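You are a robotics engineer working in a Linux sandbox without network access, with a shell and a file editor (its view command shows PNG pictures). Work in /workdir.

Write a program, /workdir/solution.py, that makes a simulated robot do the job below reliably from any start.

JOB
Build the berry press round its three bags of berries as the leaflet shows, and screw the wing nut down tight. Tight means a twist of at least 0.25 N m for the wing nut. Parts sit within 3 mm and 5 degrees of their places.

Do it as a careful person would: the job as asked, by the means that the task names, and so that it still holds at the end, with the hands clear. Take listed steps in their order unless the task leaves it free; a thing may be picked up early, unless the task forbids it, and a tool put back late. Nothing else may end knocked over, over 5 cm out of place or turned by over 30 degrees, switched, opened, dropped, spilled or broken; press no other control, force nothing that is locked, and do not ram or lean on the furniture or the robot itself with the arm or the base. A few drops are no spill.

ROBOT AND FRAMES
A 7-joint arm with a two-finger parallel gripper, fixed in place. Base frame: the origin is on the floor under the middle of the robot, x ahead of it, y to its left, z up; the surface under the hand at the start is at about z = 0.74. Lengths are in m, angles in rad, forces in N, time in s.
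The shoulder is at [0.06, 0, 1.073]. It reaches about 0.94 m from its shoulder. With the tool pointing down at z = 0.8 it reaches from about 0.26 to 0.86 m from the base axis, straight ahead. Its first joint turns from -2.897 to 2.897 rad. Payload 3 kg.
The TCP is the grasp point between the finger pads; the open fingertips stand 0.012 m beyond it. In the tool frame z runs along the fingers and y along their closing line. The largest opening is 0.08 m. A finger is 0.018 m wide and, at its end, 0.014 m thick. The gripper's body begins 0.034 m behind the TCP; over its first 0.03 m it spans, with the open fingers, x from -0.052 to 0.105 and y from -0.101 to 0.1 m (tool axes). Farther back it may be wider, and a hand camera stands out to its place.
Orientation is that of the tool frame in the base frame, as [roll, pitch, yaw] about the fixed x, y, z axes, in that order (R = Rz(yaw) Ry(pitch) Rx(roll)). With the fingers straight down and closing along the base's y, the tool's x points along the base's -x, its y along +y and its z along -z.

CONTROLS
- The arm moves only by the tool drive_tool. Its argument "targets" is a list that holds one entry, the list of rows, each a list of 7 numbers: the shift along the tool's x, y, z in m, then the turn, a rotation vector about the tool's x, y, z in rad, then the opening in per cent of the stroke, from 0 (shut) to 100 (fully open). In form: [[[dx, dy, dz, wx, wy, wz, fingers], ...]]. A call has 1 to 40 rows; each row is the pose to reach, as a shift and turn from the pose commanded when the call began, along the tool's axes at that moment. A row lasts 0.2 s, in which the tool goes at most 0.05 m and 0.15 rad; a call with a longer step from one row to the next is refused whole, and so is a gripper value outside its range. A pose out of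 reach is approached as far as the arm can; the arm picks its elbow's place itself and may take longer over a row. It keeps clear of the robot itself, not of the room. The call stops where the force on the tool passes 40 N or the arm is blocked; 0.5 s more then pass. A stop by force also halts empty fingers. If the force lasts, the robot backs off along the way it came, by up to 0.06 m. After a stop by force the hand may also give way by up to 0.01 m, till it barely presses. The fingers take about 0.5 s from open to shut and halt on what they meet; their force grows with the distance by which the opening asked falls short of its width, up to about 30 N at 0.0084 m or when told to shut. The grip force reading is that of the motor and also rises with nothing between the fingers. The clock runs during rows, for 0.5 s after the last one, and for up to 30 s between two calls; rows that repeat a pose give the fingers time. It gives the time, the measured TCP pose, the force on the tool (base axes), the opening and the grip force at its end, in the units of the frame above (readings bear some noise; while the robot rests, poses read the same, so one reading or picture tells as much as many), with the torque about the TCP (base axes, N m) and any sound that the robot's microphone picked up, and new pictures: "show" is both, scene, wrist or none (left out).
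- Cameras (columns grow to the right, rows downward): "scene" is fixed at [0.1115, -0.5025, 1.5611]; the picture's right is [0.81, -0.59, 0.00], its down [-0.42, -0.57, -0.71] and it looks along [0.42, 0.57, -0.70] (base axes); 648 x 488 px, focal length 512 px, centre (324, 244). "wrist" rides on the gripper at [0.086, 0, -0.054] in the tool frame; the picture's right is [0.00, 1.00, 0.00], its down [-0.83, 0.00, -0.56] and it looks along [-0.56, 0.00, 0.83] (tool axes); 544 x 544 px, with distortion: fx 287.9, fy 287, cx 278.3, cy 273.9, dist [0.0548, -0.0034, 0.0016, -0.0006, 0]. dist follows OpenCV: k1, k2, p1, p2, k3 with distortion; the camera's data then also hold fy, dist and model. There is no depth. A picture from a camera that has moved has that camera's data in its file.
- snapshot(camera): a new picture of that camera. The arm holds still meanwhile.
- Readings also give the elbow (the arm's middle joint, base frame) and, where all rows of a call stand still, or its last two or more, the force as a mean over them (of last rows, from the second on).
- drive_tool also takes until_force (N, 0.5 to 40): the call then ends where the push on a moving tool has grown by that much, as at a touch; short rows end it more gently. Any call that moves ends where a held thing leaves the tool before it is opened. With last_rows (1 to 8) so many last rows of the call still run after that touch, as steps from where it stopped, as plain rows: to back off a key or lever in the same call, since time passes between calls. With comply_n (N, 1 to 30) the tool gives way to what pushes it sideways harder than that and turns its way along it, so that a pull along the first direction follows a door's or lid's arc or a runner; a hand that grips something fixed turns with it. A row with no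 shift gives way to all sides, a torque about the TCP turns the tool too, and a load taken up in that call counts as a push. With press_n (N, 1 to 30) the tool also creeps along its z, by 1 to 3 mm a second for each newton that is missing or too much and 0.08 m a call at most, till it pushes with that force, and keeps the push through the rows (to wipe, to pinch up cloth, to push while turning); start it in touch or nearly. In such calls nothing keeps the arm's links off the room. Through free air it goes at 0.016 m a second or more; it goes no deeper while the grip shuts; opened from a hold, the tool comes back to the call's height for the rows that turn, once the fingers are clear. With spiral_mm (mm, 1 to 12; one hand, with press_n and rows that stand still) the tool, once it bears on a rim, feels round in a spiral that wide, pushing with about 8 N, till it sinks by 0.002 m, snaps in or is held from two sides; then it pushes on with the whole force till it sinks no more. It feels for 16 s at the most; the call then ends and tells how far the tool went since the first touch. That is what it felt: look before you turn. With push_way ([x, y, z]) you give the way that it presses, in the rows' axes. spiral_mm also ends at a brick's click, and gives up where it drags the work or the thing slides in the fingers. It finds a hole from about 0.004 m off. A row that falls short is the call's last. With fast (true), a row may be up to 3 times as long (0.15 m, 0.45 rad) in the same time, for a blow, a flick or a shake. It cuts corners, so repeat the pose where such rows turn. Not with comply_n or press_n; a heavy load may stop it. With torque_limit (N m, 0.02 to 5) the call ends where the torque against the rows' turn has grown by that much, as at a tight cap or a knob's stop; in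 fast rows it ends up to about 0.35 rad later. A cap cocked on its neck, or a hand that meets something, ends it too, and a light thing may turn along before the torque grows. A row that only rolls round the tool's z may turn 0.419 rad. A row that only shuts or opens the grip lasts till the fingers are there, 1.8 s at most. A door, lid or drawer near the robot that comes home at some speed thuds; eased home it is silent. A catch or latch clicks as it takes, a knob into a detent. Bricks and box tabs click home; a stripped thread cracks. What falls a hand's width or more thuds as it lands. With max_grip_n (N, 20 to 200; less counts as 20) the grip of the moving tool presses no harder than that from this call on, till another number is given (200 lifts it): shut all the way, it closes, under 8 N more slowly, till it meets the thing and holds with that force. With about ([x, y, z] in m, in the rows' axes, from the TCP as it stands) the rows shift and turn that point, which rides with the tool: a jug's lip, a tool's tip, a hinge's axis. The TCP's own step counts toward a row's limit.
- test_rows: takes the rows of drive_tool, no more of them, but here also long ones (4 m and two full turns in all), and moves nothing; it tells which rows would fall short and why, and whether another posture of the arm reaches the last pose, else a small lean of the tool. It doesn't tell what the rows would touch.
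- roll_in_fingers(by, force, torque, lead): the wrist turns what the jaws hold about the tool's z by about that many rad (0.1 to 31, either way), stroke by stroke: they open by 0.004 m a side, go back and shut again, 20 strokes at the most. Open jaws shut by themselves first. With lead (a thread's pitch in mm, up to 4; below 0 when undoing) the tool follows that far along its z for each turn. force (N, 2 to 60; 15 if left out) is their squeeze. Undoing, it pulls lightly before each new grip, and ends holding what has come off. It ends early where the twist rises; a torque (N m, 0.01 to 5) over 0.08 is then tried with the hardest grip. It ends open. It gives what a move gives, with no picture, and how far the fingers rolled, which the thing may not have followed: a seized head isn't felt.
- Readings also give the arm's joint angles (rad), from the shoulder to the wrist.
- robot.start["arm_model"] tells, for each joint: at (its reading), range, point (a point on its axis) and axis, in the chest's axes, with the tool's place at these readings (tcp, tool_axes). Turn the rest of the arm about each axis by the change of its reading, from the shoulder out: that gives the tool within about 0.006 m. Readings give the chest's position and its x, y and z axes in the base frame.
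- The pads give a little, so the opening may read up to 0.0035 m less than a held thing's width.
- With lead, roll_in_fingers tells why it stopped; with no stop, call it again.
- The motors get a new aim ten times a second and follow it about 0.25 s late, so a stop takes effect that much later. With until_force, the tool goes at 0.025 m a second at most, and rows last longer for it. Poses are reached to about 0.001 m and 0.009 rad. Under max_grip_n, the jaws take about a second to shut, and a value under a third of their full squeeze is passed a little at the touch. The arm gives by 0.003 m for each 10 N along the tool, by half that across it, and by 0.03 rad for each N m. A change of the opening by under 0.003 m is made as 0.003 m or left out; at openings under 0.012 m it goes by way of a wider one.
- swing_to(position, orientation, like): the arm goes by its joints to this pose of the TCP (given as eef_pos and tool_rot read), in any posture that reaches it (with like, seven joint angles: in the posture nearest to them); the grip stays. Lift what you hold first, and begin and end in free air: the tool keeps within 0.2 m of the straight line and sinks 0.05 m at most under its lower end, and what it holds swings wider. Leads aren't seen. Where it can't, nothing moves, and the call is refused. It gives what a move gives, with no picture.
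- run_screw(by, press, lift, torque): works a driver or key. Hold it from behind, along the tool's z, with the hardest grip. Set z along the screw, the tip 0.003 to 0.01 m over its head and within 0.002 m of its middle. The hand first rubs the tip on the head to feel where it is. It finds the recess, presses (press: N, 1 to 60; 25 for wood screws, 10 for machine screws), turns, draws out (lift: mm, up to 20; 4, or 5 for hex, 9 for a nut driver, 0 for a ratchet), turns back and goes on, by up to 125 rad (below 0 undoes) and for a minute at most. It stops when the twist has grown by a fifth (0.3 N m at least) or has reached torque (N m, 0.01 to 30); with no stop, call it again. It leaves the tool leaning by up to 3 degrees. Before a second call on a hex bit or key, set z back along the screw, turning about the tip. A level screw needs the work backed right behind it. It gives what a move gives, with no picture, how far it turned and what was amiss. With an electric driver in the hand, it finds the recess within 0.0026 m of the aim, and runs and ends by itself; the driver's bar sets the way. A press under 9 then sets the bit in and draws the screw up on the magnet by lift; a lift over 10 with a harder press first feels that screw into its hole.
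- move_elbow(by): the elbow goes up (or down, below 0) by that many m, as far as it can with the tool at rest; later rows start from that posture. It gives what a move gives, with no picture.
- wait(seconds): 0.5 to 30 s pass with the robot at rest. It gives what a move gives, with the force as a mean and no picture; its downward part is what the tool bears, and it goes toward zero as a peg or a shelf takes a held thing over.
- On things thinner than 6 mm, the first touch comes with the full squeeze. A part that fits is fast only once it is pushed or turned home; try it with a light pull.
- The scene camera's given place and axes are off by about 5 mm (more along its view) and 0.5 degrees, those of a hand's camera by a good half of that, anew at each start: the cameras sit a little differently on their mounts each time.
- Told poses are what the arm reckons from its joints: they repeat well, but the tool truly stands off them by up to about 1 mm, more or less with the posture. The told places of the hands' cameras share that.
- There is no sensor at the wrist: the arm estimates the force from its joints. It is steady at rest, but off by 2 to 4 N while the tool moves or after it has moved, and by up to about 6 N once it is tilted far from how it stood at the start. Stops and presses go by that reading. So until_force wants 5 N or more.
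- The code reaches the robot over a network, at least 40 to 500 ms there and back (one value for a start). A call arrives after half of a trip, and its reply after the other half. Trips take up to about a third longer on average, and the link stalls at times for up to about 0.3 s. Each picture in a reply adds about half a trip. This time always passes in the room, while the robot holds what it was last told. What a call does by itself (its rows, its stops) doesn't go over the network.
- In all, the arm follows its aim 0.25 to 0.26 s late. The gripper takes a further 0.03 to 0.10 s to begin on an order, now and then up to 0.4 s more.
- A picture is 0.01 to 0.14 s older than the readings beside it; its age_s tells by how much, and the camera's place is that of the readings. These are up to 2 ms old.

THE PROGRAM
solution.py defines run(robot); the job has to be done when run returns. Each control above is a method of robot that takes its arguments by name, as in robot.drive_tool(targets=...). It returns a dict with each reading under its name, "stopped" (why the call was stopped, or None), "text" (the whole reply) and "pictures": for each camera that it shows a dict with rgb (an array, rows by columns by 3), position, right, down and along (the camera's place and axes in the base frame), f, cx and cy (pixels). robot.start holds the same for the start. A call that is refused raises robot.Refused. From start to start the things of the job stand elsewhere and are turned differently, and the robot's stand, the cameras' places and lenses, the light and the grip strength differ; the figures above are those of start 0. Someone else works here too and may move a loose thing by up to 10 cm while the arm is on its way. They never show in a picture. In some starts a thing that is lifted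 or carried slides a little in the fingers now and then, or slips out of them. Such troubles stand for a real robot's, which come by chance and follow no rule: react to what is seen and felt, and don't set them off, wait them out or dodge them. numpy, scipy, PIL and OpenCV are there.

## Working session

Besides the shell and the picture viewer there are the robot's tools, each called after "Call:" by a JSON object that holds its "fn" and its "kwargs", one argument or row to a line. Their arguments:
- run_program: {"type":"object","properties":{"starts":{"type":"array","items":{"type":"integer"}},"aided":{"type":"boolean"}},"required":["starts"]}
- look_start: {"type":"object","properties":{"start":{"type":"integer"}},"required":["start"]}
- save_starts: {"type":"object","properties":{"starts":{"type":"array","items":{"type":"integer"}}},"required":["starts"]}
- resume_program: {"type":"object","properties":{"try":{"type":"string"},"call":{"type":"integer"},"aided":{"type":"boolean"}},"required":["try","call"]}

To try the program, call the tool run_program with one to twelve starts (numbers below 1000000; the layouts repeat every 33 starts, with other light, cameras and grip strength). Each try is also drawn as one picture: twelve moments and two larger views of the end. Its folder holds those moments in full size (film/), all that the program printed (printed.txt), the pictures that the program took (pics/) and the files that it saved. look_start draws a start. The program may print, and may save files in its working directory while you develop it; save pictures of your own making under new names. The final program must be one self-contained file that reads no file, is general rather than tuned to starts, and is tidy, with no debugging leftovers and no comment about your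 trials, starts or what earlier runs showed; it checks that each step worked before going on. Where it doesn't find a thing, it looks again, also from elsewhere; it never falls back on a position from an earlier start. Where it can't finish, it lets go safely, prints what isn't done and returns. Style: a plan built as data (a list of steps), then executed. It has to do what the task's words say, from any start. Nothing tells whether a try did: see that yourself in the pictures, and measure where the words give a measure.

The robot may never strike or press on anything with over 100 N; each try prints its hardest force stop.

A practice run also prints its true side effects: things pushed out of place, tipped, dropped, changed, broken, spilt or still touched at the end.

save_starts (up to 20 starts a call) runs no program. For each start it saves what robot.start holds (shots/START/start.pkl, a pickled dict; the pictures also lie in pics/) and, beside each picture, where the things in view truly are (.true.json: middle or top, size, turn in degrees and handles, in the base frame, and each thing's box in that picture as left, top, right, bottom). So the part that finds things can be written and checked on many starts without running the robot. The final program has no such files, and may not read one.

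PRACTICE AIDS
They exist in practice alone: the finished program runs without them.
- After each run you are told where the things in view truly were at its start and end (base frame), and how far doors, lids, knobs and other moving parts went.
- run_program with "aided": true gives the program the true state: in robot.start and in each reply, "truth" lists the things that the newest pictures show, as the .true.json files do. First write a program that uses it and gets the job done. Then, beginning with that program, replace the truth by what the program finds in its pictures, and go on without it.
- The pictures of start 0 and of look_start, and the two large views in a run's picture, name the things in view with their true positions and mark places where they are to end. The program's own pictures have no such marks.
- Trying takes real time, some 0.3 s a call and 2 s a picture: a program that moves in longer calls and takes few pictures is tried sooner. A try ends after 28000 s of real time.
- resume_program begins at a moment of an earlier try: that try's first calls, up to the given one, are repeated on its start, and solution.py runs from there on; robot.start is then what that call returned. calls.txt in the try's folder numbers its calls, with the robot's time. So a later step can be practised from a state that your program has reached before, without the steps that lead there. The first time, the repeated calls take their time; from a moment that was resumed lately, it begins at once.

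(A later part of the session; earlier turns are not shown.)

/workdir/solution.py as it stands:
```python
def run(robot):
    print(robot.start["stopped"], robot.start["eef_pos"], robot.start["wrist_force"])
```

Call:
{"fn": "resume_program", "kwargs": {
  "try": "068_start201",
  "call": 388
}}

```text
start 201: the program ran to its end; ended at 744 s after 0 calls; force stops 1, the hardest at 61 N; side effects: none; picture: runs/072_start201/film.png
truly, at the start (base frame, m): berry press pan middle [0.598, 0.248, 0.837], turned 70.0 degrees; muslin berry bag middle [0.67, 0.66, 0.783], turned -85.0 degrees; muslin berry bag middle [0.678, 0.57, 0.783], turned -85.0 degrees; muslin berry bag middle [0.686, 0.481, 0.783], turned -85.0 degrees; press stave middle [0.49, 0.654, 0.801], turned -85.0 degrees; press stave middle [0.495, 0.604, 0.801], turned -85.0 degrees; press stave middle [0.499, 0.554, 0.801], turned -85.0 degrees; press stave middle [0.503, 0.504, 0.801], turned -85.0 degrees; press stave middle [0.508, 0.455, 0.801], turned -85.0 degrees; press stave middle [0.575, 0.661, 0.801], turned -85.0 degrees; press stave middle [0.579, 0.612, 0.801], turned -85.0 degrees; press stave middle [0.584, 0.562, 0.801], turned -85.0 degrees; press stave middle [0.588, 0.512, 0.801], turned -85.0 degrees; press stave middle [0.593, 0.462, 0.801], turned -85.0 degrees; basket hoop middle [0.63, -0.027, 0.754], turned -93.0 degrees; pressing board middle [0.471, -0.003, 0.758], turned -93.0 degrees
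truly, at the end (base frame, m): berry press pan middle [0.598, 0.248, 0.837], turned 70.0 degrees; muslin berry bag middle [0.61, 0.277, 0.815], turned 125.0 degrees; muslin berry bag middle [0.551, 0.265, 0.815], turned -94.0 degrees; muslin berry bag middle [0.589, 0.22, 0.815], turned 57.0 degrees; press stave middle [0.541, 0.198, 0.833], turned -127.0 degrees; press stave middle [0.518, 0.277, 0.834], turned -20.0 degrees; press stave middle [0.586, 0.323, 0.834], turned -92.0 degrees; press stave middle [0.648, 0.273, 0.834], turned -164.0 degrees; press stave middle [0.647, 0.231, 0.834], turned -20.0 degrees; press stave middle [0.622, 0.198, 0.834], turned 124.0 degrees; press stave middle [0.582, 0.185, 0.834], turned -92.0 degrees; press stave middle [0.517, 0.234, 0.833], turned -164.0 degrees; press stave middle [0.545, 0.311, 0.833], turned -56.0 degrees; press stave middle [0.626, 0.308, 0.834], turned -128.0 degrees; basket hoop middle [0.578, 0.257, 0.884], turned -93.0 degrees; pressing board middle [0.471, -0.003, 0.758], turned -93.0 degrees
None [0.6006, 0.4876, 1.0334] [1.3, 1.3, -0.8]
```

Call:
{"fn": "resume_program", "kwargs": {
  "try": "068_start201",
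  "call": 363
}}

```text
start 201: the program ran to its end; ended at 697 s after 0 calls; force stops 0; side effects: berry hoop is still touched; picture: runs/073_start201/film.png
truly, at the start (base frame, m): berry press pan middle [0.598, 0.248, 0.837], turned 70.0 degrees; muslin berry bag middle [0.67, 0.66, 0.783], turned -85.0 degrees; muslin berry bag middle [0.678, 0.57, 0.783], turned -85.0 degrees; muslin berry bag middle [0.686, 0.481, 0.783], turned -85.0 degrees; press stave middle [0.49, 0.654, 0.801], turned -85.0 degrees; press stave middle [0.495, 0.604, 0.801], turned -85.0 degrees; press stave middle [0.499, 0.554, 0.801], turned -85.0 degrees; press stave middle [0.503, 0.504, 0.801], turned -85.0 degrees; press stave middle [0.508, 0.455, 0.801], turned -85.0 degrees; press stave middle [0.575, 0.661, 0.801], turned -85.0 degrees; press stave middle [0.579, 0.612, 0.801], turned -85.0 degrees; press stave middle [0.584, 0.562, 0.801], turned -85.0 degrees; press stave middle [0.588, 0.512, 0.801], turned -85.0 degrees; press stave middle [0.593, 0.462, 0.801], turned -85.0 degrees; basket hoop middle [0.63, -0.027, 0.754], turned -93.0 degrees; pressing board middle [0.471, -0.003, 0.758], turned -93.0 degrees
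truly, at the end (base frame, m): berry press pan middle [0.598, 0.248, 0.837], turned 70.0 degrees; muslin berry bag middle [0.61, 0.277, 0.815], turned 125.0 degrees; muslin berry bag middle [0.551, 0.265, 0.815], turned -94.0 degrees; muslin berry bag middle [0.589, 0.22, 0.815], turned 57.0 degrees; press stave middle [0.541, 0.198, 0.833], turned -128.0 degrees; press stave middle [0.519, 0.277, 0.833], turned -20.0 degrees; press stave middle [0.586, 0.323, 0.833], turned -92.0 degrees; press stave middle [0.652, 0.273, 0.833], turned -164.0 degrees; press stave middle [0.65, 0.23, 0.833], turned -20.0 degrees; press stave middle [0.624, 0.196, 0.833], turned 124.0 degrees; press stave middle [0.583, 0.184, 0.833], turned -92.0 degrees; press stave middle [0.517, 0.234, 0.833], turned -164.0 degrees; press stave middle [0.545, 0.311, 0.833], turned -56.0 degrees; press stave middle [0.627, 0.309, 0.833], turned -128.0 degrees; basket hoop middle [0.63, -0.027, 0.754], turned -93.0 degrees; pressing board middle [0.471, -0.003, 0.758], turned -93.0 degrees
None [0.5728, 0.0202, 0.7679] [1.3, 1.9, 1.5]
```

```bash
cd /workdir; export OMP_NUM_THREADS=1; cp tmp/solution_068.py solution.py; cat runs/0[3-6]*/log.txt | grep "  stop" | sed -E 's/.*stopped in row [0-9]+: //' | cut -c1-50 | grep -v "^\[" | sed -E 's/[0-9.]+/N/g' | sort | uniq -c | sort -rn | head; for f in runs/0[3-6]*/log.txt; do awk -v f=$f '/STEP/{s=$0} /  stop/ && /(passed|over|limit|blocked|reached) / && !/touch/ && !/torque/ {print f, substr(s,1,60), substr($0,1,230)}' $f; done | cut -c6-330 | tail -20
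python tmp/ov.py 067_start191 tmp/o.png 574 576 576r 584r
```

```text
    418 touch; the commanded pose now lies on the row's li
     55 the held thing left the tool; the commanded pose i
     48 the torque grew by the amount asked; the commanded
     22 the force on the tool passed its limit at N N (th
      1 the force on the tool passed its limit at N N (t
      1 the arm was blocked (forearm on something outside)
      1 the arm was blocked (arm near the robot's body); t
055_start12/log.txt [336 690s] STEP stand stave 10 in its socket [408 1010s]   stop {} [0.6516, 0.2449, 0.8829] F [0.8, -1.8, 1.0] T [0.33, 0.06, 0.14] gap 0.045 stopped in row 20: the force on the tool passed its limit at 71 N (the readings are from after the stop); the commanded pose is now t
055_start12/log.txt [336 690s] STEP stand stave 10 in its socket [449 1224s]   stop {} [0.6507, 0.2431, 0.8796] F [0.2, -3.9, 0.2] T [0.44, 0.07, 0.14] gap 0.045 stopped in row 25: the force on the tool passed its limit at 73 N (the readings are from after the stop); the commanded pose is now t
055_start4/log.txt [65 173s] STEP stand bag 2 between the ribs [107 251s]   stop {} [0.6399, 0.1454, 0.8962] F [0.4, -1.1, 1.3] T [0.05, -0.04, 0.01] gap 0.0464 stopped in row 9: the force on the tool passed its limit at 45 N (the readings are from after the stop); the commanded pose is now t
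055_start4/log.txt [65 173s] STEP stand bag 2 between the ribs [110 256s]   stop {} [0.6412, 0.1451, 0.8934] F [0.0, -0.9, 1.4] T [0.05, -0.04, -0.12] gap 0.0472 stopped in row 9: the force on the tool passed its limit at 46 N (the readings are from after the stop); the commanded pose is now 
055_start4/log.txt [65 173s] STEP stand bag 2 between the ribs [113 262s]   stop {} [0.6341, 0.1464, 0.8934] F [-1.0, -1.3, 2.3] T [0.3, -0.07, -0.04] gap 0.0468 stopped in row 9: the force on the tool passed its limit at 40 N (the readings are from after the stop); the commanded pose is now 
055_start4/log.txt [65 173s] STEP stand bag 2 between the ribs [116 266s]   stop {} [0.6341, 0.1454, 0.8926] F [-0.2, 0.6, 0.8] T [0.14, -0.15, -0.02] gap 0.0468 stopped in row 9: the force on the tool passed its limit at 43 N (the readings are from after the stop); the commanded pose is now 
055_start4/log.txt [65 173s] STEP stand bag 2 between the ribs [119 272s]   stop {} [0.6371, 0.1447, 0.8879] F [1.3, -0.7, -2.7] T [0.16, 0.14, 0.03] gap 0.0476 stopped in row 9: the force on the tool passed its limit at 57 N (the readings are from after the stop); the commanded pose is now t
055_start4/log.txt [65 173s] STEP stand bag 2 between the ribs [122 277s]   stop {} [0.6368, 0.1413, 0.8837] F [-0.5, -1.6, 2.2] T [0.18, -0.11, -0.17] gap 0.0472 stopped in row 9: the force on the tool passed its limit at 48 N (the readings are from after the stop); the commanded pose is now
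055_start4/log.txt [65 173s] STEP stand bag 2 between the ribs [125 282s]   stop {} [0.6379, 0.1451, 0.8814] F [-1.1, -0.6, -1.1] T [0.1, -0.16, -0.02] gap 0.0484 stopped in row 9: the force on the tool passed its limit at 48 N (the readings are from after the stop); the commanded pose is now
055_start4/log.txt [65 173s] STEP stand bag 2 between the ribs [128 288s]   stop {} [0.6427, 0.1469, 0.8798] F [0.8, -0.9, 5.4] T [0.02, 0.03, 0.1] gap 0.0472 stopped in row 10: the force on the tool passed its limit at 47 N (the readings are from after the stop); the commanded pose is now th
055_start4/log.txt [65 173s] STEP stand bag 2 between the ribs [131 293s]   stop {} [0.6394, 0.1459, 0.878] F [0.1, -1.7, 4.0] T [0.11, 0.1, 0.02] gap 0.0464 stopped in row 9: the force on the tool passed its limit at 48 N (the readings are from after the stop); the commanded pose is now the 
058_start156/log.txt [16 46s] STEP stand bag 1 between the ribs [65 163s]   stop {} [0.5771, 0.2424, 0.9233] F [2.3, -0.1, -1.4] T [-0.08, 0.31, 0.03] gap 0.0453 stopped in row 11: the force on the tool passed its limit at 60 N (the readings are from after the stop); the commanded pose is now 
058_start156/log.txt [16 46s] STEP stand bag 1 between the ribs [68 170s]   stop {} [0.5773, 0.2429, 0.9223] F [-0.1, 0.9, 3.2] T [0.01, 0.04, 0.01] gap 0.0451 stopped in row 11: the force on the tool passed its limit at 47 N (the readings are from after the stop); the commanded pose is now th
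058_start156/log.txt [16 46s] STEP stand bag 1 between the ribs [71 175s]   stop {} [0.5779, 0.2437, 0.9218] F [0.9, 0.1, -2.0] T [-0.09, 0.09, -0.01] gap 0.0458 stopped in row 11: the force on the tool passed its limit at 71 N (the readings are from after the stop); the commanded pose is now 
058_start156/log.txt [16 46s] STEP stand bag 1 between the ribs [74 181s]   stop {} [0.5758, 0.2398, 0.9215] F [-0.2, -0.5, -1.7] T [0.09, 0.0, -0.04] gap 0.0455 stopped in row 10: the force on the tool passed its limit at 40 N (the readings are from after the stop); the commanded pose is now 
058_start156/log.txt [16 46s] STEP stand bag 1 between the ribs [77 186s]   stop {} [0.5766, 0.2432, 0.9212] F [0.6, 0.7, 0.9] T [0.02, 0.11, 0.01] gap 0.0455 stopped in row 11: the force on the tool passed its limit at 48 N (the readings are from after the stop); the commanded pose is now the
058_start156/log.txt [16 46s] STEP stand bag 1 between the ribs [80 192s]   stop {} [0.5769, 0.2422, 0.9212] F [1.1, -0.4, 0.7] T [-0.1, 0.11, -0.07] gap 0.0455 stopped in row 11: the force on the tool passed its limit at 49 N (the readings are from after the stop); the commanded pose is now t
058_start156/log.txt [16 46s] STEP stand bag 1 between the ribs [83 197s]   stop {} [0.5775, 0.2425, 0.9211] F [0.4, 1.3, 1.7] T [0.11, 0.28, 0.04] gap 0.0455 stopped in row 11: the force on the tool passed its limit at 55 N (the readings are from after the stop); the commanded pose is now the
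058_start156/log.txt [16 46s] STEP stand bag 1 between the ribs [86 203s]   stop {} [0.5751, 0.2414, 0.9213] F [0.7, 0.2, -1.4] T [-0.21, 0.17, -0.02] gap 0.0458 stopped in row 10: the force on the tool passed its limit at 40 N (the readings are from after the stop); the commanded pose is now 
058_start156/log.txt [16 46s] STEP stand bag 1 between the ribs [89 208s]   stop {} [0.578, 0.2427, 0.9208] F [1.5, 0.7, 1.8] T [-0.14, 0.11, -0.12] gap 0.046 stopped in row 11: the force on the tool passed its limit at 69 N (the readings are from after the stop); the commanded pose is now the
```

```bash
cd /workdir && cmp solution.py tmp/solution_068.py && echo same && wc -l solution.py && grep -n -i -E "open\(|pickle|truth|debug|_DROP|_STOP|trial|start [0-9]" solution.py | head -20; ls runs | tail -12
```

```text
same
1776 solution.py
068_start200
068_start201
068_start202
068_start203
068_start204
068_start205
068_start206
069_start201
070_start201
071_start201
072_start201
073_start201
```

```bash
cd /workdir && cat dev/p6_job.py
```

```text
# ---------------------------------------------------------------- the parts and how they are handled

@dataclass(eq=False)
class Part:
    """Heights are those of the part's underside above the table."""
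    shape: Shape
    count: int
    width: float            # between the pads
    slack: float            # how much wider the jaws open to take it
    grips: list             # poses of the hand in the part's frame
    turns: tuple = ()       # turns about its axis that are as good in its seat
    entry: float = 0.0      # where it begins to enter its seat
    engaged: float = 0.0    # from here down it may be let go
    room: float = 1.2 * MM  # kept between the hand and the press
    tolerance: float = 2.6 * MM
    play: tuple = (1.2 * MM, 1.2 * MM, 0.0)
    levels: tuple = (4 * MM,)       # at which it is searched for
    least: float = 0.45             # a fit that scores less is none
    sure: float = 0.62              # a fit that scores less is in doubt
    wobble: tuple = (2 * MM, 0.4 * MM, 2 * MM, 0.01, 0.05, 0.01)
    askew: float = 0.0              # how much wider it may be where it is taken at a slant
    holder: Shape = None            # what stays on the tray where it is taken
    becomes: "Part" = None          # of a fallen part: what it is once it has been set down or tipped over
    righted: np.ndarray = None      # the frame that it then has
    spots: list = None              # where on a tray it is set down, if not on the bare table

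    @property
    def kind(self):
        return self if self.becomes is None else self.becomes.kind

    @property
    def opening(self):
        return self.width + self.slack


@dataclass(eq=False)
class Thing:
    part: Part
    pose: np.ndarray
    missed: tuple = ()      # the hand's poses in which the fingers missed it


def alike(one, other):
    return one.part.shape is other.part.shape and apart(one.pose, other.pose) < 7 * MM


ALL_ROUND = np.arange(0, 360, 10) * DEG
BOTH_WAYS = np.array([0, math.pi])
FLOOR, SOCKET_TOP, STAVE_TOP, SPINDLE_TOP = 36 * MM, 51 * MM, 151 * MM, 194 * MM
BARE_PLACES = [upright(x, y, TABLE, yaw) for x, y, yaw in grid(np.arange(0.3, 0.47, 0.04), np.arange(-0.25, 0.51, 0.05), ALL_ROUND)
               if math.hypot(x, y) > 0.42]
FOREGROUND = [upright(0.38, y, TABLE) for y in (0.45, 0.15, -0.15)]
NEAR_SIDE = [upright(-0.128, y, 4 * MM, yaw) for y, yaw in grid(span(0.1, 0.025), ALL_ROUND)]       # of a tray
MIDDLE = [upright(x, y, 4 * MM, yaw) for x, y, yaw in grid(span(0.06, 0.03), span(0.03, 0.03), ALL_ROUND)]

BAGS = Part(BAG, 3, 46.5 * MM, 22 * MM, [hand_at(69 * MM * UP, yaw, lean * DEG) for lean in (13, 17, 21) for yaw in ALL_ROUND],
            ALL_ROUND, entry=SOCKET_TOP, engaged=FLOOR + 6 * MM)
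STAVES = Part(STAVE, 10, 9.3 * MM, 18 * MM,
              [hand_at(z * MM * UP, yaw, lean * DEG) for z, lean in ((117, 0), (116, 10), (115, 20), (115, 30), (121, 0)) for yaw in BOTH_WAYS],
              BOTH_WAYS, entry=SOCKET_TOP, engaged=SOCKET_TOP - 2.5 * MM, room=2.7 * MM, play=(2.5 * MM, 0.7 * MM, 0.0),
              least=0.56, holder=SLOT, righted=np.eye(4), spots=NEAR_SIDE)
HOOPS = Part(HOOP, 1, 15 * MM, 24 * MM,
             [hand_at(74 * MM * heading(at) + 23.5 * MM * UP, at + side * math.pi / 2) for at in ALL_ROUND for side in (1, -1)],
             ALL_ROUND, entry=STAVE_TOP, engaged=STAVE_TOP - 4 * MM, tolerance=2.1 * MM, sure=0.78,
             wobble=(1.5 * MM, 0.7 * MM, 2 * MM, 0.03, 0.04, 0.02))
BOARDS = Part(BOARD, 1, 45.8 * MM, 16 * MM, [hand_at(30 * MM * heading(yaw) + 27.2 * MM * UP, yaw) for yaw in BOTH_WAYS],
              BOTH_WAYS, entry=SPINDLE_TOP, engaged=118 * MM, sure=0.78)
BLOCKS = Part(BLOCK, 1, 52 * MM, 18 * MM, [hand_at(24.5 * MM * UP, yaw) for yaw in ALL_ROUND],
              ALL_ROUND, entry=SPINDLE_TOP, engaged=146 * MM, sure=0.75)
WASHERS = Part(WASHER, 1, 39.4 * MM, 7.5 * MM, [hand_at(z * MM * UP, yaw) for z in (10, 13) for yaw in ALL_ROUND],
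               ALL_ROUND, entry=SPINDLE_TOP, engaged=186 * MM, levels=(12 * MM, 4 * MM), sure=0.75, holder=PEDESTAL)
NUTS = Part(NUT, 1, 30.8 * MM, 18 * MM, [hand_at(24 * MM * UP, yaw) for yaw in BOTH_WAYS],
            ALL_ROUND, entry=SPINDLE_TOP, engaged=191 * MM)
ON_TRAYS = (BAGS, HOOPS, BOARDS, BLOCKS, WASHERS, NUTS)
PARTS = (STAVES, *ON_TRAYS)
TRAY_COUNT = 2


def lying_grips(level, ends, alongs, backs, leans, rolls=(0,), skews=(0,)):
    """Grips across a lying part, towards one end of it and with the camera beyond that end; in mm and degrees."""
    return [upright(yaw=end * DEG) @ frame((along * MM, 0, level * MM), spin([roll * DEG, 0, 0]))
            @ hand_at(np.zeros(3), math.pi + skew * DEG, -lean * DEG) @ frame((0, 0, -back * MM))
            for end, along, back, lean, roll, skew in grid(ends, alongs, backs, leans, rolls, skews)]


FALLEN = (
    Part(FLAT_STAVE, 0, 34 * MM, 11 * MM, lying_grips(5, (0, 180), range(46, 20, -4), (5, 8.3, 10), (0, 15), (-15, 0, 15)),
         levels=(3 * MM, 19 * MM), least=0.56, wobble=(2 * MM, 0.7 * MM, 2 * MM, 0.1, 0.05, 0.01),
         becomes=STAVES, righted=frame((-57.5 * MM, 0, 5 * MM), [[0, 0, 1], [1, 0, 0], [0, 1, 0]])),
    Part(EDGE_STAVE, 0, 9.3 * MM, 12 * MM, lying_grips(28, (0, 180), range(46, 20, -4), (2, 7), (0, 15)),
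         least=0.56, becomes=STAVES, righted=frame((-57.5 * MM, 0, 17 * MM), [[0, 0, 1], [0, -1, 0], [1, 0, 0]])),
)
# A fallen stave that cannot be taken so as to stand it up is taken anyhow and laid out in the open.
ROUGH_GRIPS = lying_grips(17, (0, 180), span(48, 16), (-2, 3, 8.3, 10.5, 13), span(30, 15), (0, -15, 15), (0, -20, 20))
AWKWARD = tuple(Part(part.shape, 0, 9.3 * MM, 42 * MM, ROUGH_GRIPS, least=part.least, askew=32 * MM, becomes=part, righted=np.eye(4))
                for part in FALLEN)
# So is a washer that leans on something, with a level hand.
LEANING = Part(WASHER, 0, 39.4 * MM, 7 * MM, [hand_at(z * MM * UP, yaw * DEG) for z in (6, 8, 10, 13) for yaw in range(0, 360, 5)],
               sure=0.75, becomes=WASHERS, righted=np.eye(4), spots=MIDDLE)
LAST_RESORT = {part.becomes: part for part in (*AWKWARD, LEANING)}
# A toppled bag is taken anyhow and laid out in the open, where it can be taken by its head and stood up.
LAID_OUT = Part(LYING_BAG, 0, 46.5 * MM, 22 * MM, lying_grips(23, [0], [20], [3], [25]),
                becomes=BAGS, righted=frame((-39 * MM, 0, 23 * MM), [[0, 0, 1], [0, 1, 0], [-1, 0, 0]]))
TOPPLED = Part(LYING_BAG, 0, 46.5 * MM, 30 * MM, lying_grips(23, (0, 180), (0, 7, 14, 21), [4], (0, 15, -15, -30), (0, -15, 15), (0, -30, 30)),
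               askew=16 * MM, becomes=LAID_OUT, righted=np.eye(4))


def grip_frame(thing):
    """The frame in which the thing's grips are given; that of an awkward stave is level across, however it lies rolled."""
    if thing.part is LEANING:
        return frame(thing.pose[:3, 3])
    if thing.part not in AWKWARD:
        return thing.pose
    along = thing.pose[:3, 0]
    across = unit(np.cross(UP, along))
    middle = carry(thing.pose, thing.part.shape.hull.mean(0))
    return frame(middle, np.column_stack([along, across, np.cross(along, across)])) @ upright(z=-17 * MM)


def rear_corner(shape):
    return shape.hull[np.argmax(shape.hull @ [-0.1, 0, 1])] * [1, 0, 1]


def to_tip(shape, becomes, landing):
    """A tumbled part that the shut fingertips, set behind its upper rear corner, tip over its front edge."""
    place = rear_corner(shape) + (-9 * MM - TIPPING_GAP, 0, 12 * MM - TIPPING_DEPTH)
    return Part(shape, 0, 0.0, 0.0, [hand_at(place, yaw) for yaw in BOTH_WAYS], becomes=becomes, righted=landing)


def to_lay_out(shape, width, becomes):
    """A part on its side, taken by its two faces."""
    grips = [hand_at((rear_corner(shape)[2] - 8 * MM) * UP, yaw + math.pi / 2) for yaw in BOTH_WAYS]
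    return Part(shape, 0, width, 16 * MM, grips, becomes=becomes, righted=shape.barrel.pose @ becomes.shape.barrel.back, spots=MIDDLE)


# The block or the nut on its side is laid out on a tray, where it does not slide, and is tipped upright there.
TIPPING_GAP, TIPPING_DEPTH = 5 * MM, 7 * MM
LAID_BLOCK = to_tip(LYING_BLOCK, BLOCKS, upright(41 * MM))
LAID_NUT = to_tip(LYING_NUTS[0], NUTS, upright(29 * MM, yaw=math.pi / 2))
ON_SIDE = (*(to_lay_out(shape, 25.5 * MM, LAID_NUT) for shape in LYING_NUTS), to_lay_out(LYING_BLOCK, 29.5 * MM, LAID_BLOCK))
ON_WINGS = to_tip(UPSET_NUT, ON_SIDE[0], upright(22 * MM))
TUMBLED = (*ON_SIDE, ON_WINGS)
TO_TIP = (LAID_BLOCK, LAID_NUT, ON_WINGS)

SLIDES = grid(span(6 * MM, 1.5 * MM), [0], np.arange(-9, 13, 1.5) * MM, [0], span(14 * DEG, DEG), [0])
NUDGES = grid(span(6 * MM, MM), span(6 * MM, MM), [0], [0], [0], span(3 * DEG, DEG))
ROLLS = grid(span(6 * MM, 1.5 * MM), span(30 * MM, 1.5 * MM), [0], [0], [0], span(8 * DEG, 4 * DEG))
PERCHES = grid(span(4 * MM, 2 * MM), span(4 * MM, 2 * MM), np.arange(0, 25, 2) * MM, span(0.06, 0.03), span(0.06, 0.03), [0])
TURNS = grid([0], [0], span(3 * MM, 1.5 * MM), [0], [0], span(60 * DEG, 3 * DEG))
RING_SHIFTS = grid(span(5 * MM, 0.5 * MM), span(5 * MM, 0.5 * MM), span(4 * MM, 4 * MM), [0], [0], [0])
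SEARCH = np.array([(0, 0, 0), (0, 0, 0), (1, 0, 0), (-1, 0, 0), (0, 1, 0), (0, -1, 0), (2, 0, 0), (-2, 0, 0)])

SURVEYS = (  # x, y, distance of the camera, turn of the hand against its bearing
    [(0.64, 0.45, 0.43, 160 * DEG), (0.62, 0.13, 0.43, 160 * DEG), (0.62, -0.19, 0.43, 160 * DEG)],
    [(x, y, 0.33, 90 * DEG) for x, ys in ((0.5, (-0.25, 0.0, 0.25, 0.5)), (0.7, (0.5, 0.25, 0.0, -0.25))) for y in ys],
)
CALIBRATION_POSES = (  # turn against the bearing, offset from the spindle, height, lean
    (170 * DEG, 0.01, 0.25, 0.0), (85 * DEG, 0.01, 0.25, 0.2), (0.0, 0.03, 0.26, 0.4), (0.0, -0.03, 0.24, -0.15), (-90 * DEG, 0.01, 0.25, 0.0))
TIGHT = 0.55


# ---------------------------------------------------------------- the job

class Job:
    def __init__(self, robot):
        self.arm = Arm(robot)
        self.pan = None
        self.trays = []
        self.loose = []         # things still to be fitted
        self.built = []         # things in the press, with poses in the pan's frame
        self.held = None        # the thing in the hand, with its pose in the hand's frame
        self.taken_from = None
        self.occupied = None    # the seat at which a part was let go or lost, until that part is accounted for
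        self.mirages = []       # sightings that a close look did not bear out
        self.holders = []       # shapes and poses of the holders from which parts were taken
        self.leads = []         # where fallen staves are looked for, the likeliest place first
        self.tray_home = None

    # -------- what is where

    def press(self):
        return [] if self.pan is None else [(PAN, self.pan)] + [(t.part.shape, self.pan @ t.pose) for t in self.built]

    def parts(self, without=None):
        return self.press() + [(t.part.shape, t.pose) for t in self.loose if t is not without]

    def scenery(self, without=None):
        return self.parts(without) + [(TRAY, pose) for pose in self.trays] + self.holders

    def in_hand(self):
        return [(self.held.part.shape, self.arm.pose @ self.held.pose)] if self.held else []

    def tray_under(self, pose):
        return next((tray for tray in self.trays if np.all(np.abs((inverse(tray) @ pose)[:2, 3]) < (0.167, 0.14))), None)

    def in_press(self, pose):
        return apart(pose, self.pan) < 0.12

    def ground(self, pose):
        return TABLE + (0.0 if self.tray_under(pose) is None else 4 * MM)

    # -------- moving about

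    def go(self, *targets, **options):
        """A move that nothing should stop."""
        stopped = self.arm.move(*targets, **options)
        self.check_hold()
        if stopped:
            raise Trouble(f"the arm was stopped: {stopped}")

    def check_hold(self):
        if self.held and self.arm.gap < self.held.part.width - 5 * MM:
            part, self.held = self.held.part, None
            near_by = apart(self.arm.pose, self.taken_from) < 0.12 and not self.in_press(self.arm.pose)
            self.loose = self.loose + [Thing(part, self.taken_from)] if near_by else []
            self.note_loss(part, self.arm.pose)
            raise Trouble(f"the {part.shape.name} slipped out of the fingers")

    def note_loss(self, part, place):
        if part.kind is STAVES:
            self.leads = [place] + [lead for lead in self.leads if apart(lead, place) > 0.08]

    def safe_height(self, hand, over_press):
        """The height of the hand at which it and its load clear the things below."""
        points = hand_points(self.arm.gap)
        if self.held:
            points = np.vstack([points, carry(self.held.pose, self.held.part.shape.hull)])
        return TABLE + (0.222 if over_press else 0.142) - (points @ hand[2, :3]).min()

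    def travel(self, target):
        """Up, over and down to the target."""
        if self.arm.contorted():
            self.go(at_height(self.arm.aim, max(self.arm.aim[2, 3], self.safe_height(self.arm.aim, True) + 0.06)))
            self.arm.unwind(hand_at(SHOULDER + 0.5 * heading(bearing(self.arm.aim)) + 0.08 * UP, bearing(self.arm.aim)))
        start = self.arm.aim
        route = [at_height(start, max(start[2, 3], self.safe_height(start, self.pan is None or apart(start, self.pan) < 0.15)))]
        end = at_height(target, max(target[2, 3], self.safe_height(target, self.pan is None or apart(target, self.pan) < 0.15)))
        legs = math.ceil(apart(start, target) / 0.15)
        for k in range(1, legs):
            stop = between(route[0], end, k / legs)
            stop = at_height(stop, max(stop[2, 3], self.safe_height(stop, self.pan is None or apart(stop, self.pan) < 0.25)))
            while stretch(stop) > LONGEST_STRETCH:
                stop = shifted(stop, -0.01 * heading(bearing(stop)))
            route.append(stop)
        self.go(route[0], *route, end, end, target, target, rest=0)
        self.arm.settle()

    def viewpoint(self, place, distance, turn, lean=0.3):
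        """The reachable pose of the hand from which the camera has the place in the middle of its free view."""
        yaw = bearing(frame(place)) + turn
        for lean in np.arange(lean, -0.5, -0.1):
            hand = hand_at(place, yaw, lean)
            camera = hand @ self.arm.mount
            ray = camera[:3, :3] @ [0, -0.28, 0.96]
            hand = shifted(hand, place - distance * ray - camera[:3, 3])
            if reachable(hand):
                return hand
        while stretch(hand) > EASY_STRETCH:
            hand = shifted(hand, -0.01 * heading(bearing(hand)))
        return hand

    def look_from(self, hand):
        """Takes a picture from this pose, or from as much higher as the hand needs room."""
        things = self.scenery()
        while min(clearance(carry(hand, hand_points(self.arm.opening)), things), wrist_room(hand, things)) < 12 * MM:
            hand = shifted(hand, 0.01 * UP)
        self.travel(hand)
        return self.arm.look()

    def handiest(self, hands, opening, things, also=lambda hand: 0.0):
        """The index of the pose with the most room and the least stretch, or None if none will do."""
< truncated lines 272-670 >
... its new pose."""
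        start, rim = (-0.148, -0.155) if distance < 0 else (-0.19, -0.179)
        hand = tray @ hand_at((start, 0, 0.0185), 0.0, -8 * DEG)
        self.arm.opening = 0.06
        self.travel(shifted(hand, 0.03 * UP))
        self.arm.feel(-0.03 * UP)
        if self.arm.pose[2, 3] < hand[2, 3] + 4 * MM:
            self.arm.feel((rim - start + distance) * tray[:3, 0], 30)
            self.arm.shift(-math.copysign(6 * MM, distance) * tray[:3, 0])
        self.go(shifted(self.arm.aim, 0.05 * UP), step=0.02)
        moved = self.find_tray(tray @ upright(distance / 2))
        self.holders = [(shape, moved @ inverse(tray) @ pose if apart(pose, tray) < 0.2 else pose) for shape, pose in self.holders]
        if apart(moved, tray) < abs(distance) / 4:
            self.loose = []
            raise Trouble("the tray did not slide")
        return moved

    def find_tray(self, tray):
        """Measures a tray that is near the given pose."""
        view = self.look_from(self.viewpoint(tray[:3, 3], 0.4, 0.0, 0.0))
        found = sightings(view, TRAY, TABLE, tray[:3, 3], 0.13, self.press(), 3)
        if not found or found[0][0] < 0.4:
            raise Trouble("the tray is not to be seen")
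        tray = turned_like(found[0][1], upright(), math.pi)
        self.trays = [pose for pose in self.trays if apart(pose, tray) > 0.25] + [tray]
        return tray

    def draw_near(self, thing):
        """Pulls the tray towards the robot, if that brings the thing on it within reach; tells whether it did."""
        tray = self.tray_under(thing.pose)
        pulls = () if tray is None else np.arange(0.01, tray[0, 3] - 0.42, 0.01)        # any farther, and it would overhang the table
        distance = next((pull for pull in pulls if self.choose_grip(thing, -pull * tray[:3, 0]) is not None), None)
        if distance is None:
            return False
        tray = self.find_tray(tray)
        self.tray_home = tray if self.tray_home is None else self.tray_home
        self.slide_tray(tray, -distance - 0.015)
        self.survey()
        return True

    def return_tray(self):
        """Pushes a tray that was drawn near back to its place."""
        if self.tray_home is None:
            return
        tray = self.find_tray(min(self.trays + [self.tray_home @ upright(-0.1)], key=lambda pose: apart(pose, self.tray_home)))
        for _ in range(3):
            distance = (inverse(tray) @ self.tray_home)[0, 3]
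            if distance < 0.02:
                self.tray_home = None
                return
            tray = self.slide_tray(tray, distance - 0.008)
        raise Trouble("the tray did not slide back")

    # -------- fitting a part

    def lowest(self, seat):
        """How low the held part's underside can go at its seat before the hand would touch the press."""
        part = self.held.part
        points = carry(self.pan @ seat @ inverse(self.held.pose), hand_points(part.width + 12 * MM))
        for rise in np.arange(-3, 30, 0.5) * MM:
            if clearance(points + rise * UP, self.press()) > part.room:
                return seat[2, 3] + rise
        return math.inf

    def choose_turn(self, seat):
        """The seat, turned in the one of its equal ways that suits the hand best."""
        part = self.held.part
        seats = [seat @ upright(yaw=turn) for turn in part.turns]
        hands = [self.pan @ at_height(pose, max(pose[2, 3], part.engaged)) @ inverse(self.held.pose) for pose in seats]

        def preference(hand):
            cost = 0.0 if reachable(at_height(hand, self.safe_height(hand, True))) else math.inf
            if part is NUTS:        # leaves the wrist room for half a turn
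                cost += 5 * abs(twist(hand) - 135 * DEG)
            return cost

        best = self.handiest(hands, part.width + 12 * MM, self.press(), preference)
        if best is None:
            raise Trouble(f"the hand cannot bring the {part.shape.name} to its place")
        return seats[best]

    def hover(self, seat, height):
        return self.pan @ at_height(seat, height) @ inverse(self.held.pose)

    def insert(self, seat):
        """Lowers the held part into its seat, until it may be let go; gives the seat as turned."""
        part = self.held.part
        wary = {"until_force": 12} if self.missing(STAVES) or self.missing(BAGS) else {}      # a lost one may lie in the press
        for aside in SEARCH:
            seat = self.choose_turn(seat)
            self.travel(self.hover(seat, SPINDLE_TOP + 0.02))
            view = self.arm.look()
            self.watch_held(view)
            if not self.watch_pan(view):
                continue
            self.go(self.hover(seat, SPINDLE_TOP + 0.02), self.hover(seat, part.entry + 8 * MM), step=0.03, **wary)
            if part.entry < SPINDLE_TOP and not self.watch_pan(self.arm.look()):
                continue
            self.arm.centre(self.held.pose[:3, 3], carry(self.pan @ seat, aside * part.play))
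            self.arm.feel((TABLE + self.lowest(seat) - self.underside()) * UP)
            self.check_hold()
            if self.underside() < TABLE + part.engaged:
                return seat
            self.go(shifted(self.arm.aim, (TABLE + part.entry + 8 * MM - self.underside()) * UP), step=0.01)
        raise Trouble(f"the {part.shape.name} does not go into its place")

    def underside(self):
        return (self.arm.pose @ self.held.pose)[2, 3]

    def release(self):
        """Opens only a little at first, since a part may follow one finger until it has dropped into place."""
        self.arm.jaws(self.arm.gap + 3.3 * MM)
        self.arm.jaws(self.held.part.width + self.held.part.askew + 12 * MM)
        self.held = None
        self.go(shifted(self.arm.aim, 0.02 * UP), shifted(self.arm.aim, 0.085 * UP), step=0.02, rest=1)

    def inspect(self, part, seat):
        """Looks whether the part sits in its seat, and mends small faults; if it sits askew, it is taken out again."""
        sigma = (3 * MM, 3 * MM, 1e-5, 1e-5, 1e-5, 1e-5) if part is BAGS else (1.5 * MM, 1.5 * MM, 3 * MM, 0.02, 0.02, 0.03)
        middle = part.shape.hull[:, 2].max() / 2 * UP
        askew, pushed = [], False
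        for turn in (None, 0.0, 120 * DEG, 0.0, 120 * DEG):
            if turn is not None:
                self.travel(self.viewpoint(carry(self.pan @ seat, 2 * middle), 0.22, turn, 0.0))
            view = self.arm.look()
            self.built.append(Thing(part, seat))
            try:
                still = self.watch_pan(view)
            finally:
                self.built.pop()
            goal = self.pan @ seat
            pose, score = track(view, part.shape, goal, self.press(), NUDGES if part is BAGS else PERCHES, sigma)
            if not still or score < 0.5:
                continue
            off = carry(pose, middle) - carry(goal, middle)
            skew = tilt_of(pose) if part is NUTS else angle_between(turned_like(pose, goal, part.shape.period), goal)
            miss = np.linalg.norm(off) if skew < 4.5 * DEG else math.inf
            if miss < part.tolerance or part is STAVES and miss < 9 * MM and self.tap_home(goal):
                self.built.append(Thing(part, seat))
                self.occupied = None
                return
            if part is HOOPS and miss < 9 * MM and abs(off[2]) < 2 * MM:
                self.centre_hoop(goal, off * [1, 1, 0])
                pushed = True
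            elif score > part.least:
                askew.append(Thing(part, pose))
            if len(askew) == 2:
                self.grasp(askew[-1], self.home_in(askew[-1]))
                raise Trouble(f"the {part.shape.name} sat askew and was taken out again")
        if not pushed:
            self.occupied = None
            self.note_loss(part, self.pan @ seat)
        raise Trouble(f"the {part.shape.name} does not sit in its place")

    def centre_hoop(self, goal, off):
        """Pushes the hoop back to the middle from outside, with the fingers apart so that it cannot swerve."""
        angle = math.atan2(off[1], off[0])
        hands = [hand_at(goal[:3, 3] + 85.3 * MM * heading(angle) + 25 * MM * UP, angle + turn) for turn in BOTH_WAYS]
        self.arm.opening = 0.05
        best = self.handiest(hands, self.arm.opening, self.press())
        if best is not None:
            back = off + 6 * MM * heading(angle)
            self.travel(shifted(hands[best], back))
            self.arm.feel(hands[best][:3, 3] - self.arm.pose[:3, 3], 8)
            self.go(shifted(self.arm.aim, back), shifted(self.arm.aim, back + 0.06 * UP), step=0.02)

    def tap_home(self, stave):
        """Presses on the stave's top with the shut fingertips; tells whether it then stands at its full depth."""
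        hand = min((stave @ hand_at(127 * MM * UP, yaw) for yaw in BOTH_WAYS),
                   key=lambda hand: angle_between(hand, self.arm.aim) + 9 * (not reachable(hand)))
        self.arm.opening = 0.0
        self.travel(shifted(hand, 0.02 * UP))
        self.arm.feel(-0.022 * UP, 14)
        height = self.arm.pose[2, 3] - hand[2, 3]
        self.go(shifted(hand, 0.05 * UP), step=0.02)
        return height < 1.5 * MM

    def fit(self, part, seat):
        """Brings a part to its seat, unless one may be there already, and checks it; the nut gets its first half turn."""
        if self.held or self.occupied is None:
            self.fetch(part)
            try:
                seat = self.insert(seat)
            finally:
                self.occupied = seat if self.in_press(self.arm.pose) else None
            if part is NUTS:
                self.half_turn(0.2)
                self.occupied = self.nut_in_hand()
            self.release()
        self.inspect(part, self.occupied)

    # -------- the nut

    def nut_in_hand(self):
        pose = inverse(self.pan) @ self.arm.pose @ self.held.pose
        return upright(z=pose[2, 3], yaw=yaw_of(pose))

    def half_turn(self, step):
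        """Turns the held nut clockwise as far as the wrist goes; tells whether it met resistance."""
        return self.arm.roll(min(math.pi, twist(self.arm.aim) - TWIST_RANGE[0]), step, press_n=5, torque_limit=TIGHT)

    def watch_nut(self, nut):
        """Looks at the nut from above, the wrist wound back; gives the hand's pose for the next grip."""
        def grip():
            return max((self.pan @ nut.pose @ grip for grip in nut.part.grips), key=lambda hand: twist(hand) * reachable(hand))

        for _ in range(4):
            above = shifted(grip(), 0.03 * UP)
            if apart(above, self.arm.aim) < 0.01:
                self.arm.roll(twist(self.arm.aim) - twist(above), 0.4)
            else:
                self.travel(above)
            view = self.arm.look()
            if self.watch_pan(view):
                pose, score = track(view, NUT, self.pan @ nut.pose, self.press()[:-1], TURNS, (MM, MM, 3 * MM, 0.01, 0.01, 1.0))
                if score > 0.35:
                    pose = inverse(self.pan) @ pose
                    nut.pose = upright(z=pose[2, 3], yaw=yaw_of(pose))
                    return grip()
        raise Trouble("the nut is not to be seen on the spindle")

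    def screw_down(self, seat_height):
        """Runs the nut down by half turns, with a look before each new grip, and tightens it."""
        arm, nut, tight = self.arm, self.built[-1], False
        for _ in range(24):
            hand = self.watch_nut(nut)
            down = nut.pose[2, 3] < seat_height + 2.2 * MM
            if tight and down:
                return
            arm.settle()
            self.go(shifted(hand, 0.03 * UP))
            arm.feel(-0.03 * UP, 12)
            if arm.pose[2, 3] < hand[2, 3] + 3 * MM:
                arm.jaws(0.0)
            if abs(arm.gap - nut.part.width) < 3.5 * MM:
                self.held = Thing(nut.part, inverse(hand) @ self.pan @ nut.pose)
                stopped = self.half_turn(0.15 if down else 0.3)
                tight = stopped and down and self.holds_twist()
                if stopped and not down:
                    arm.roll(max(-math.pi, twist(arm.aim) - TWIST_RANGE[1]), 0.2, torque_limit=2 * TIGHT)
                nut.pose, self.held = self.nut_in_hand(), None
            arm.jaws(nut.part.width + 14 * MM)
            self.go(at_height(arm.aim, hand[2, 3] + 0.03), step=0.02)
        raise Trouble("the nut does not get tight")

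    def holds_twist(self):
        """Winds on in small steps until the fingers bear on the wings with well over the twist asked."""
        for _ in range(45):
            if twist(self.arm.aim) < TWIST_RANGE[0] or self.arm.roll(0.022):
                break
            if self.arm.reading["wrist_torque"][2] > TIGHT + 0.1:
                return True
        return False

    # -------- ending

    def let_go(self):
        """Sets down what is still in the hand and leaves the hand clear above the table."""
        if self.held:
            hand = self.taken_from @ inverse(self.held.pose)
            self.travel(shifted(hand, 0.03 * UP))
            self.arm.feel(-0.032 * UP)
            self.release()
        self.go(at_height(self.arm.aim, max(self.arm.aim[2, 3], TABLE + 0.3)))


def on_ring(radius, angle, z):
    return upright(*(radius * heading(angle))[:2], z, angle + math.pi / 2)


# Seats are in the pan's frame, whose x points to the spout.
PLAN = [
    ("find the pan and the parts", Job.survey, ()),
    ("measure the pan and the camera", Job.calibrate, ()),
    *((f"stand bag {k + 1} between the ribs", Job.fit, (BAGS, on_ring(34 * MM, angle, FLOOR))) for k, angle in enumerate(RIBS + 60 * DEG)),
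    *((f"stand stave {k + 1} in its socket", Job.fit, (STAVES, on_ring(69.7 * MM, angle, FLOOR))) for k, angle in enumerate(SOCKETS)),
    ("leave the staves' tray where it stood", Job.return_tray, ()),
    ("put the hoop over the staves", Job.fit, (HOOPS, upright(z=133.5 * MM))),
    ("lay the board on the bags", Job.fit, (BOARDS, upright(z=114 * MM, yaw=math.pi / 2))),
    ("put the block on the board", Job.fit, (BLOCKS, upright(z=142 * MM))),
    ("put the washer on the block", Job.fit, (WASHERS, upright(z=172 * MM))),
    ("start the wing nut on the spindle", Job.fit, (NUTS, upright(z=178 * MM))),
    ("screw the wing nut down tight", Job.screw_down, (178 * MM,)),
    ("leave the other tray where it stood", Job.return_tray, ()),
]
ATTEMPTS = 10


def carry_out(job, name, action, arguments):
    for _ in range(ATTEMPTS):
        try:
            action(job, *arguments)
            return True
        except (Trouble, ValueError, cv2.error) as trouble:
            print(f"{name}: {trouble}")
    return False


def run(robot):
    job = Job(robot)
    left = list(PLAN)
    while left and carry_out(job, *left[0]):
        left.pop(0)
    carry_out(job, "let go", Job.let_go, ())
    print("Not done: " + "; ".join(name for name, *_ in left) if left else "The press is built and the wing nut is tight.")
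```

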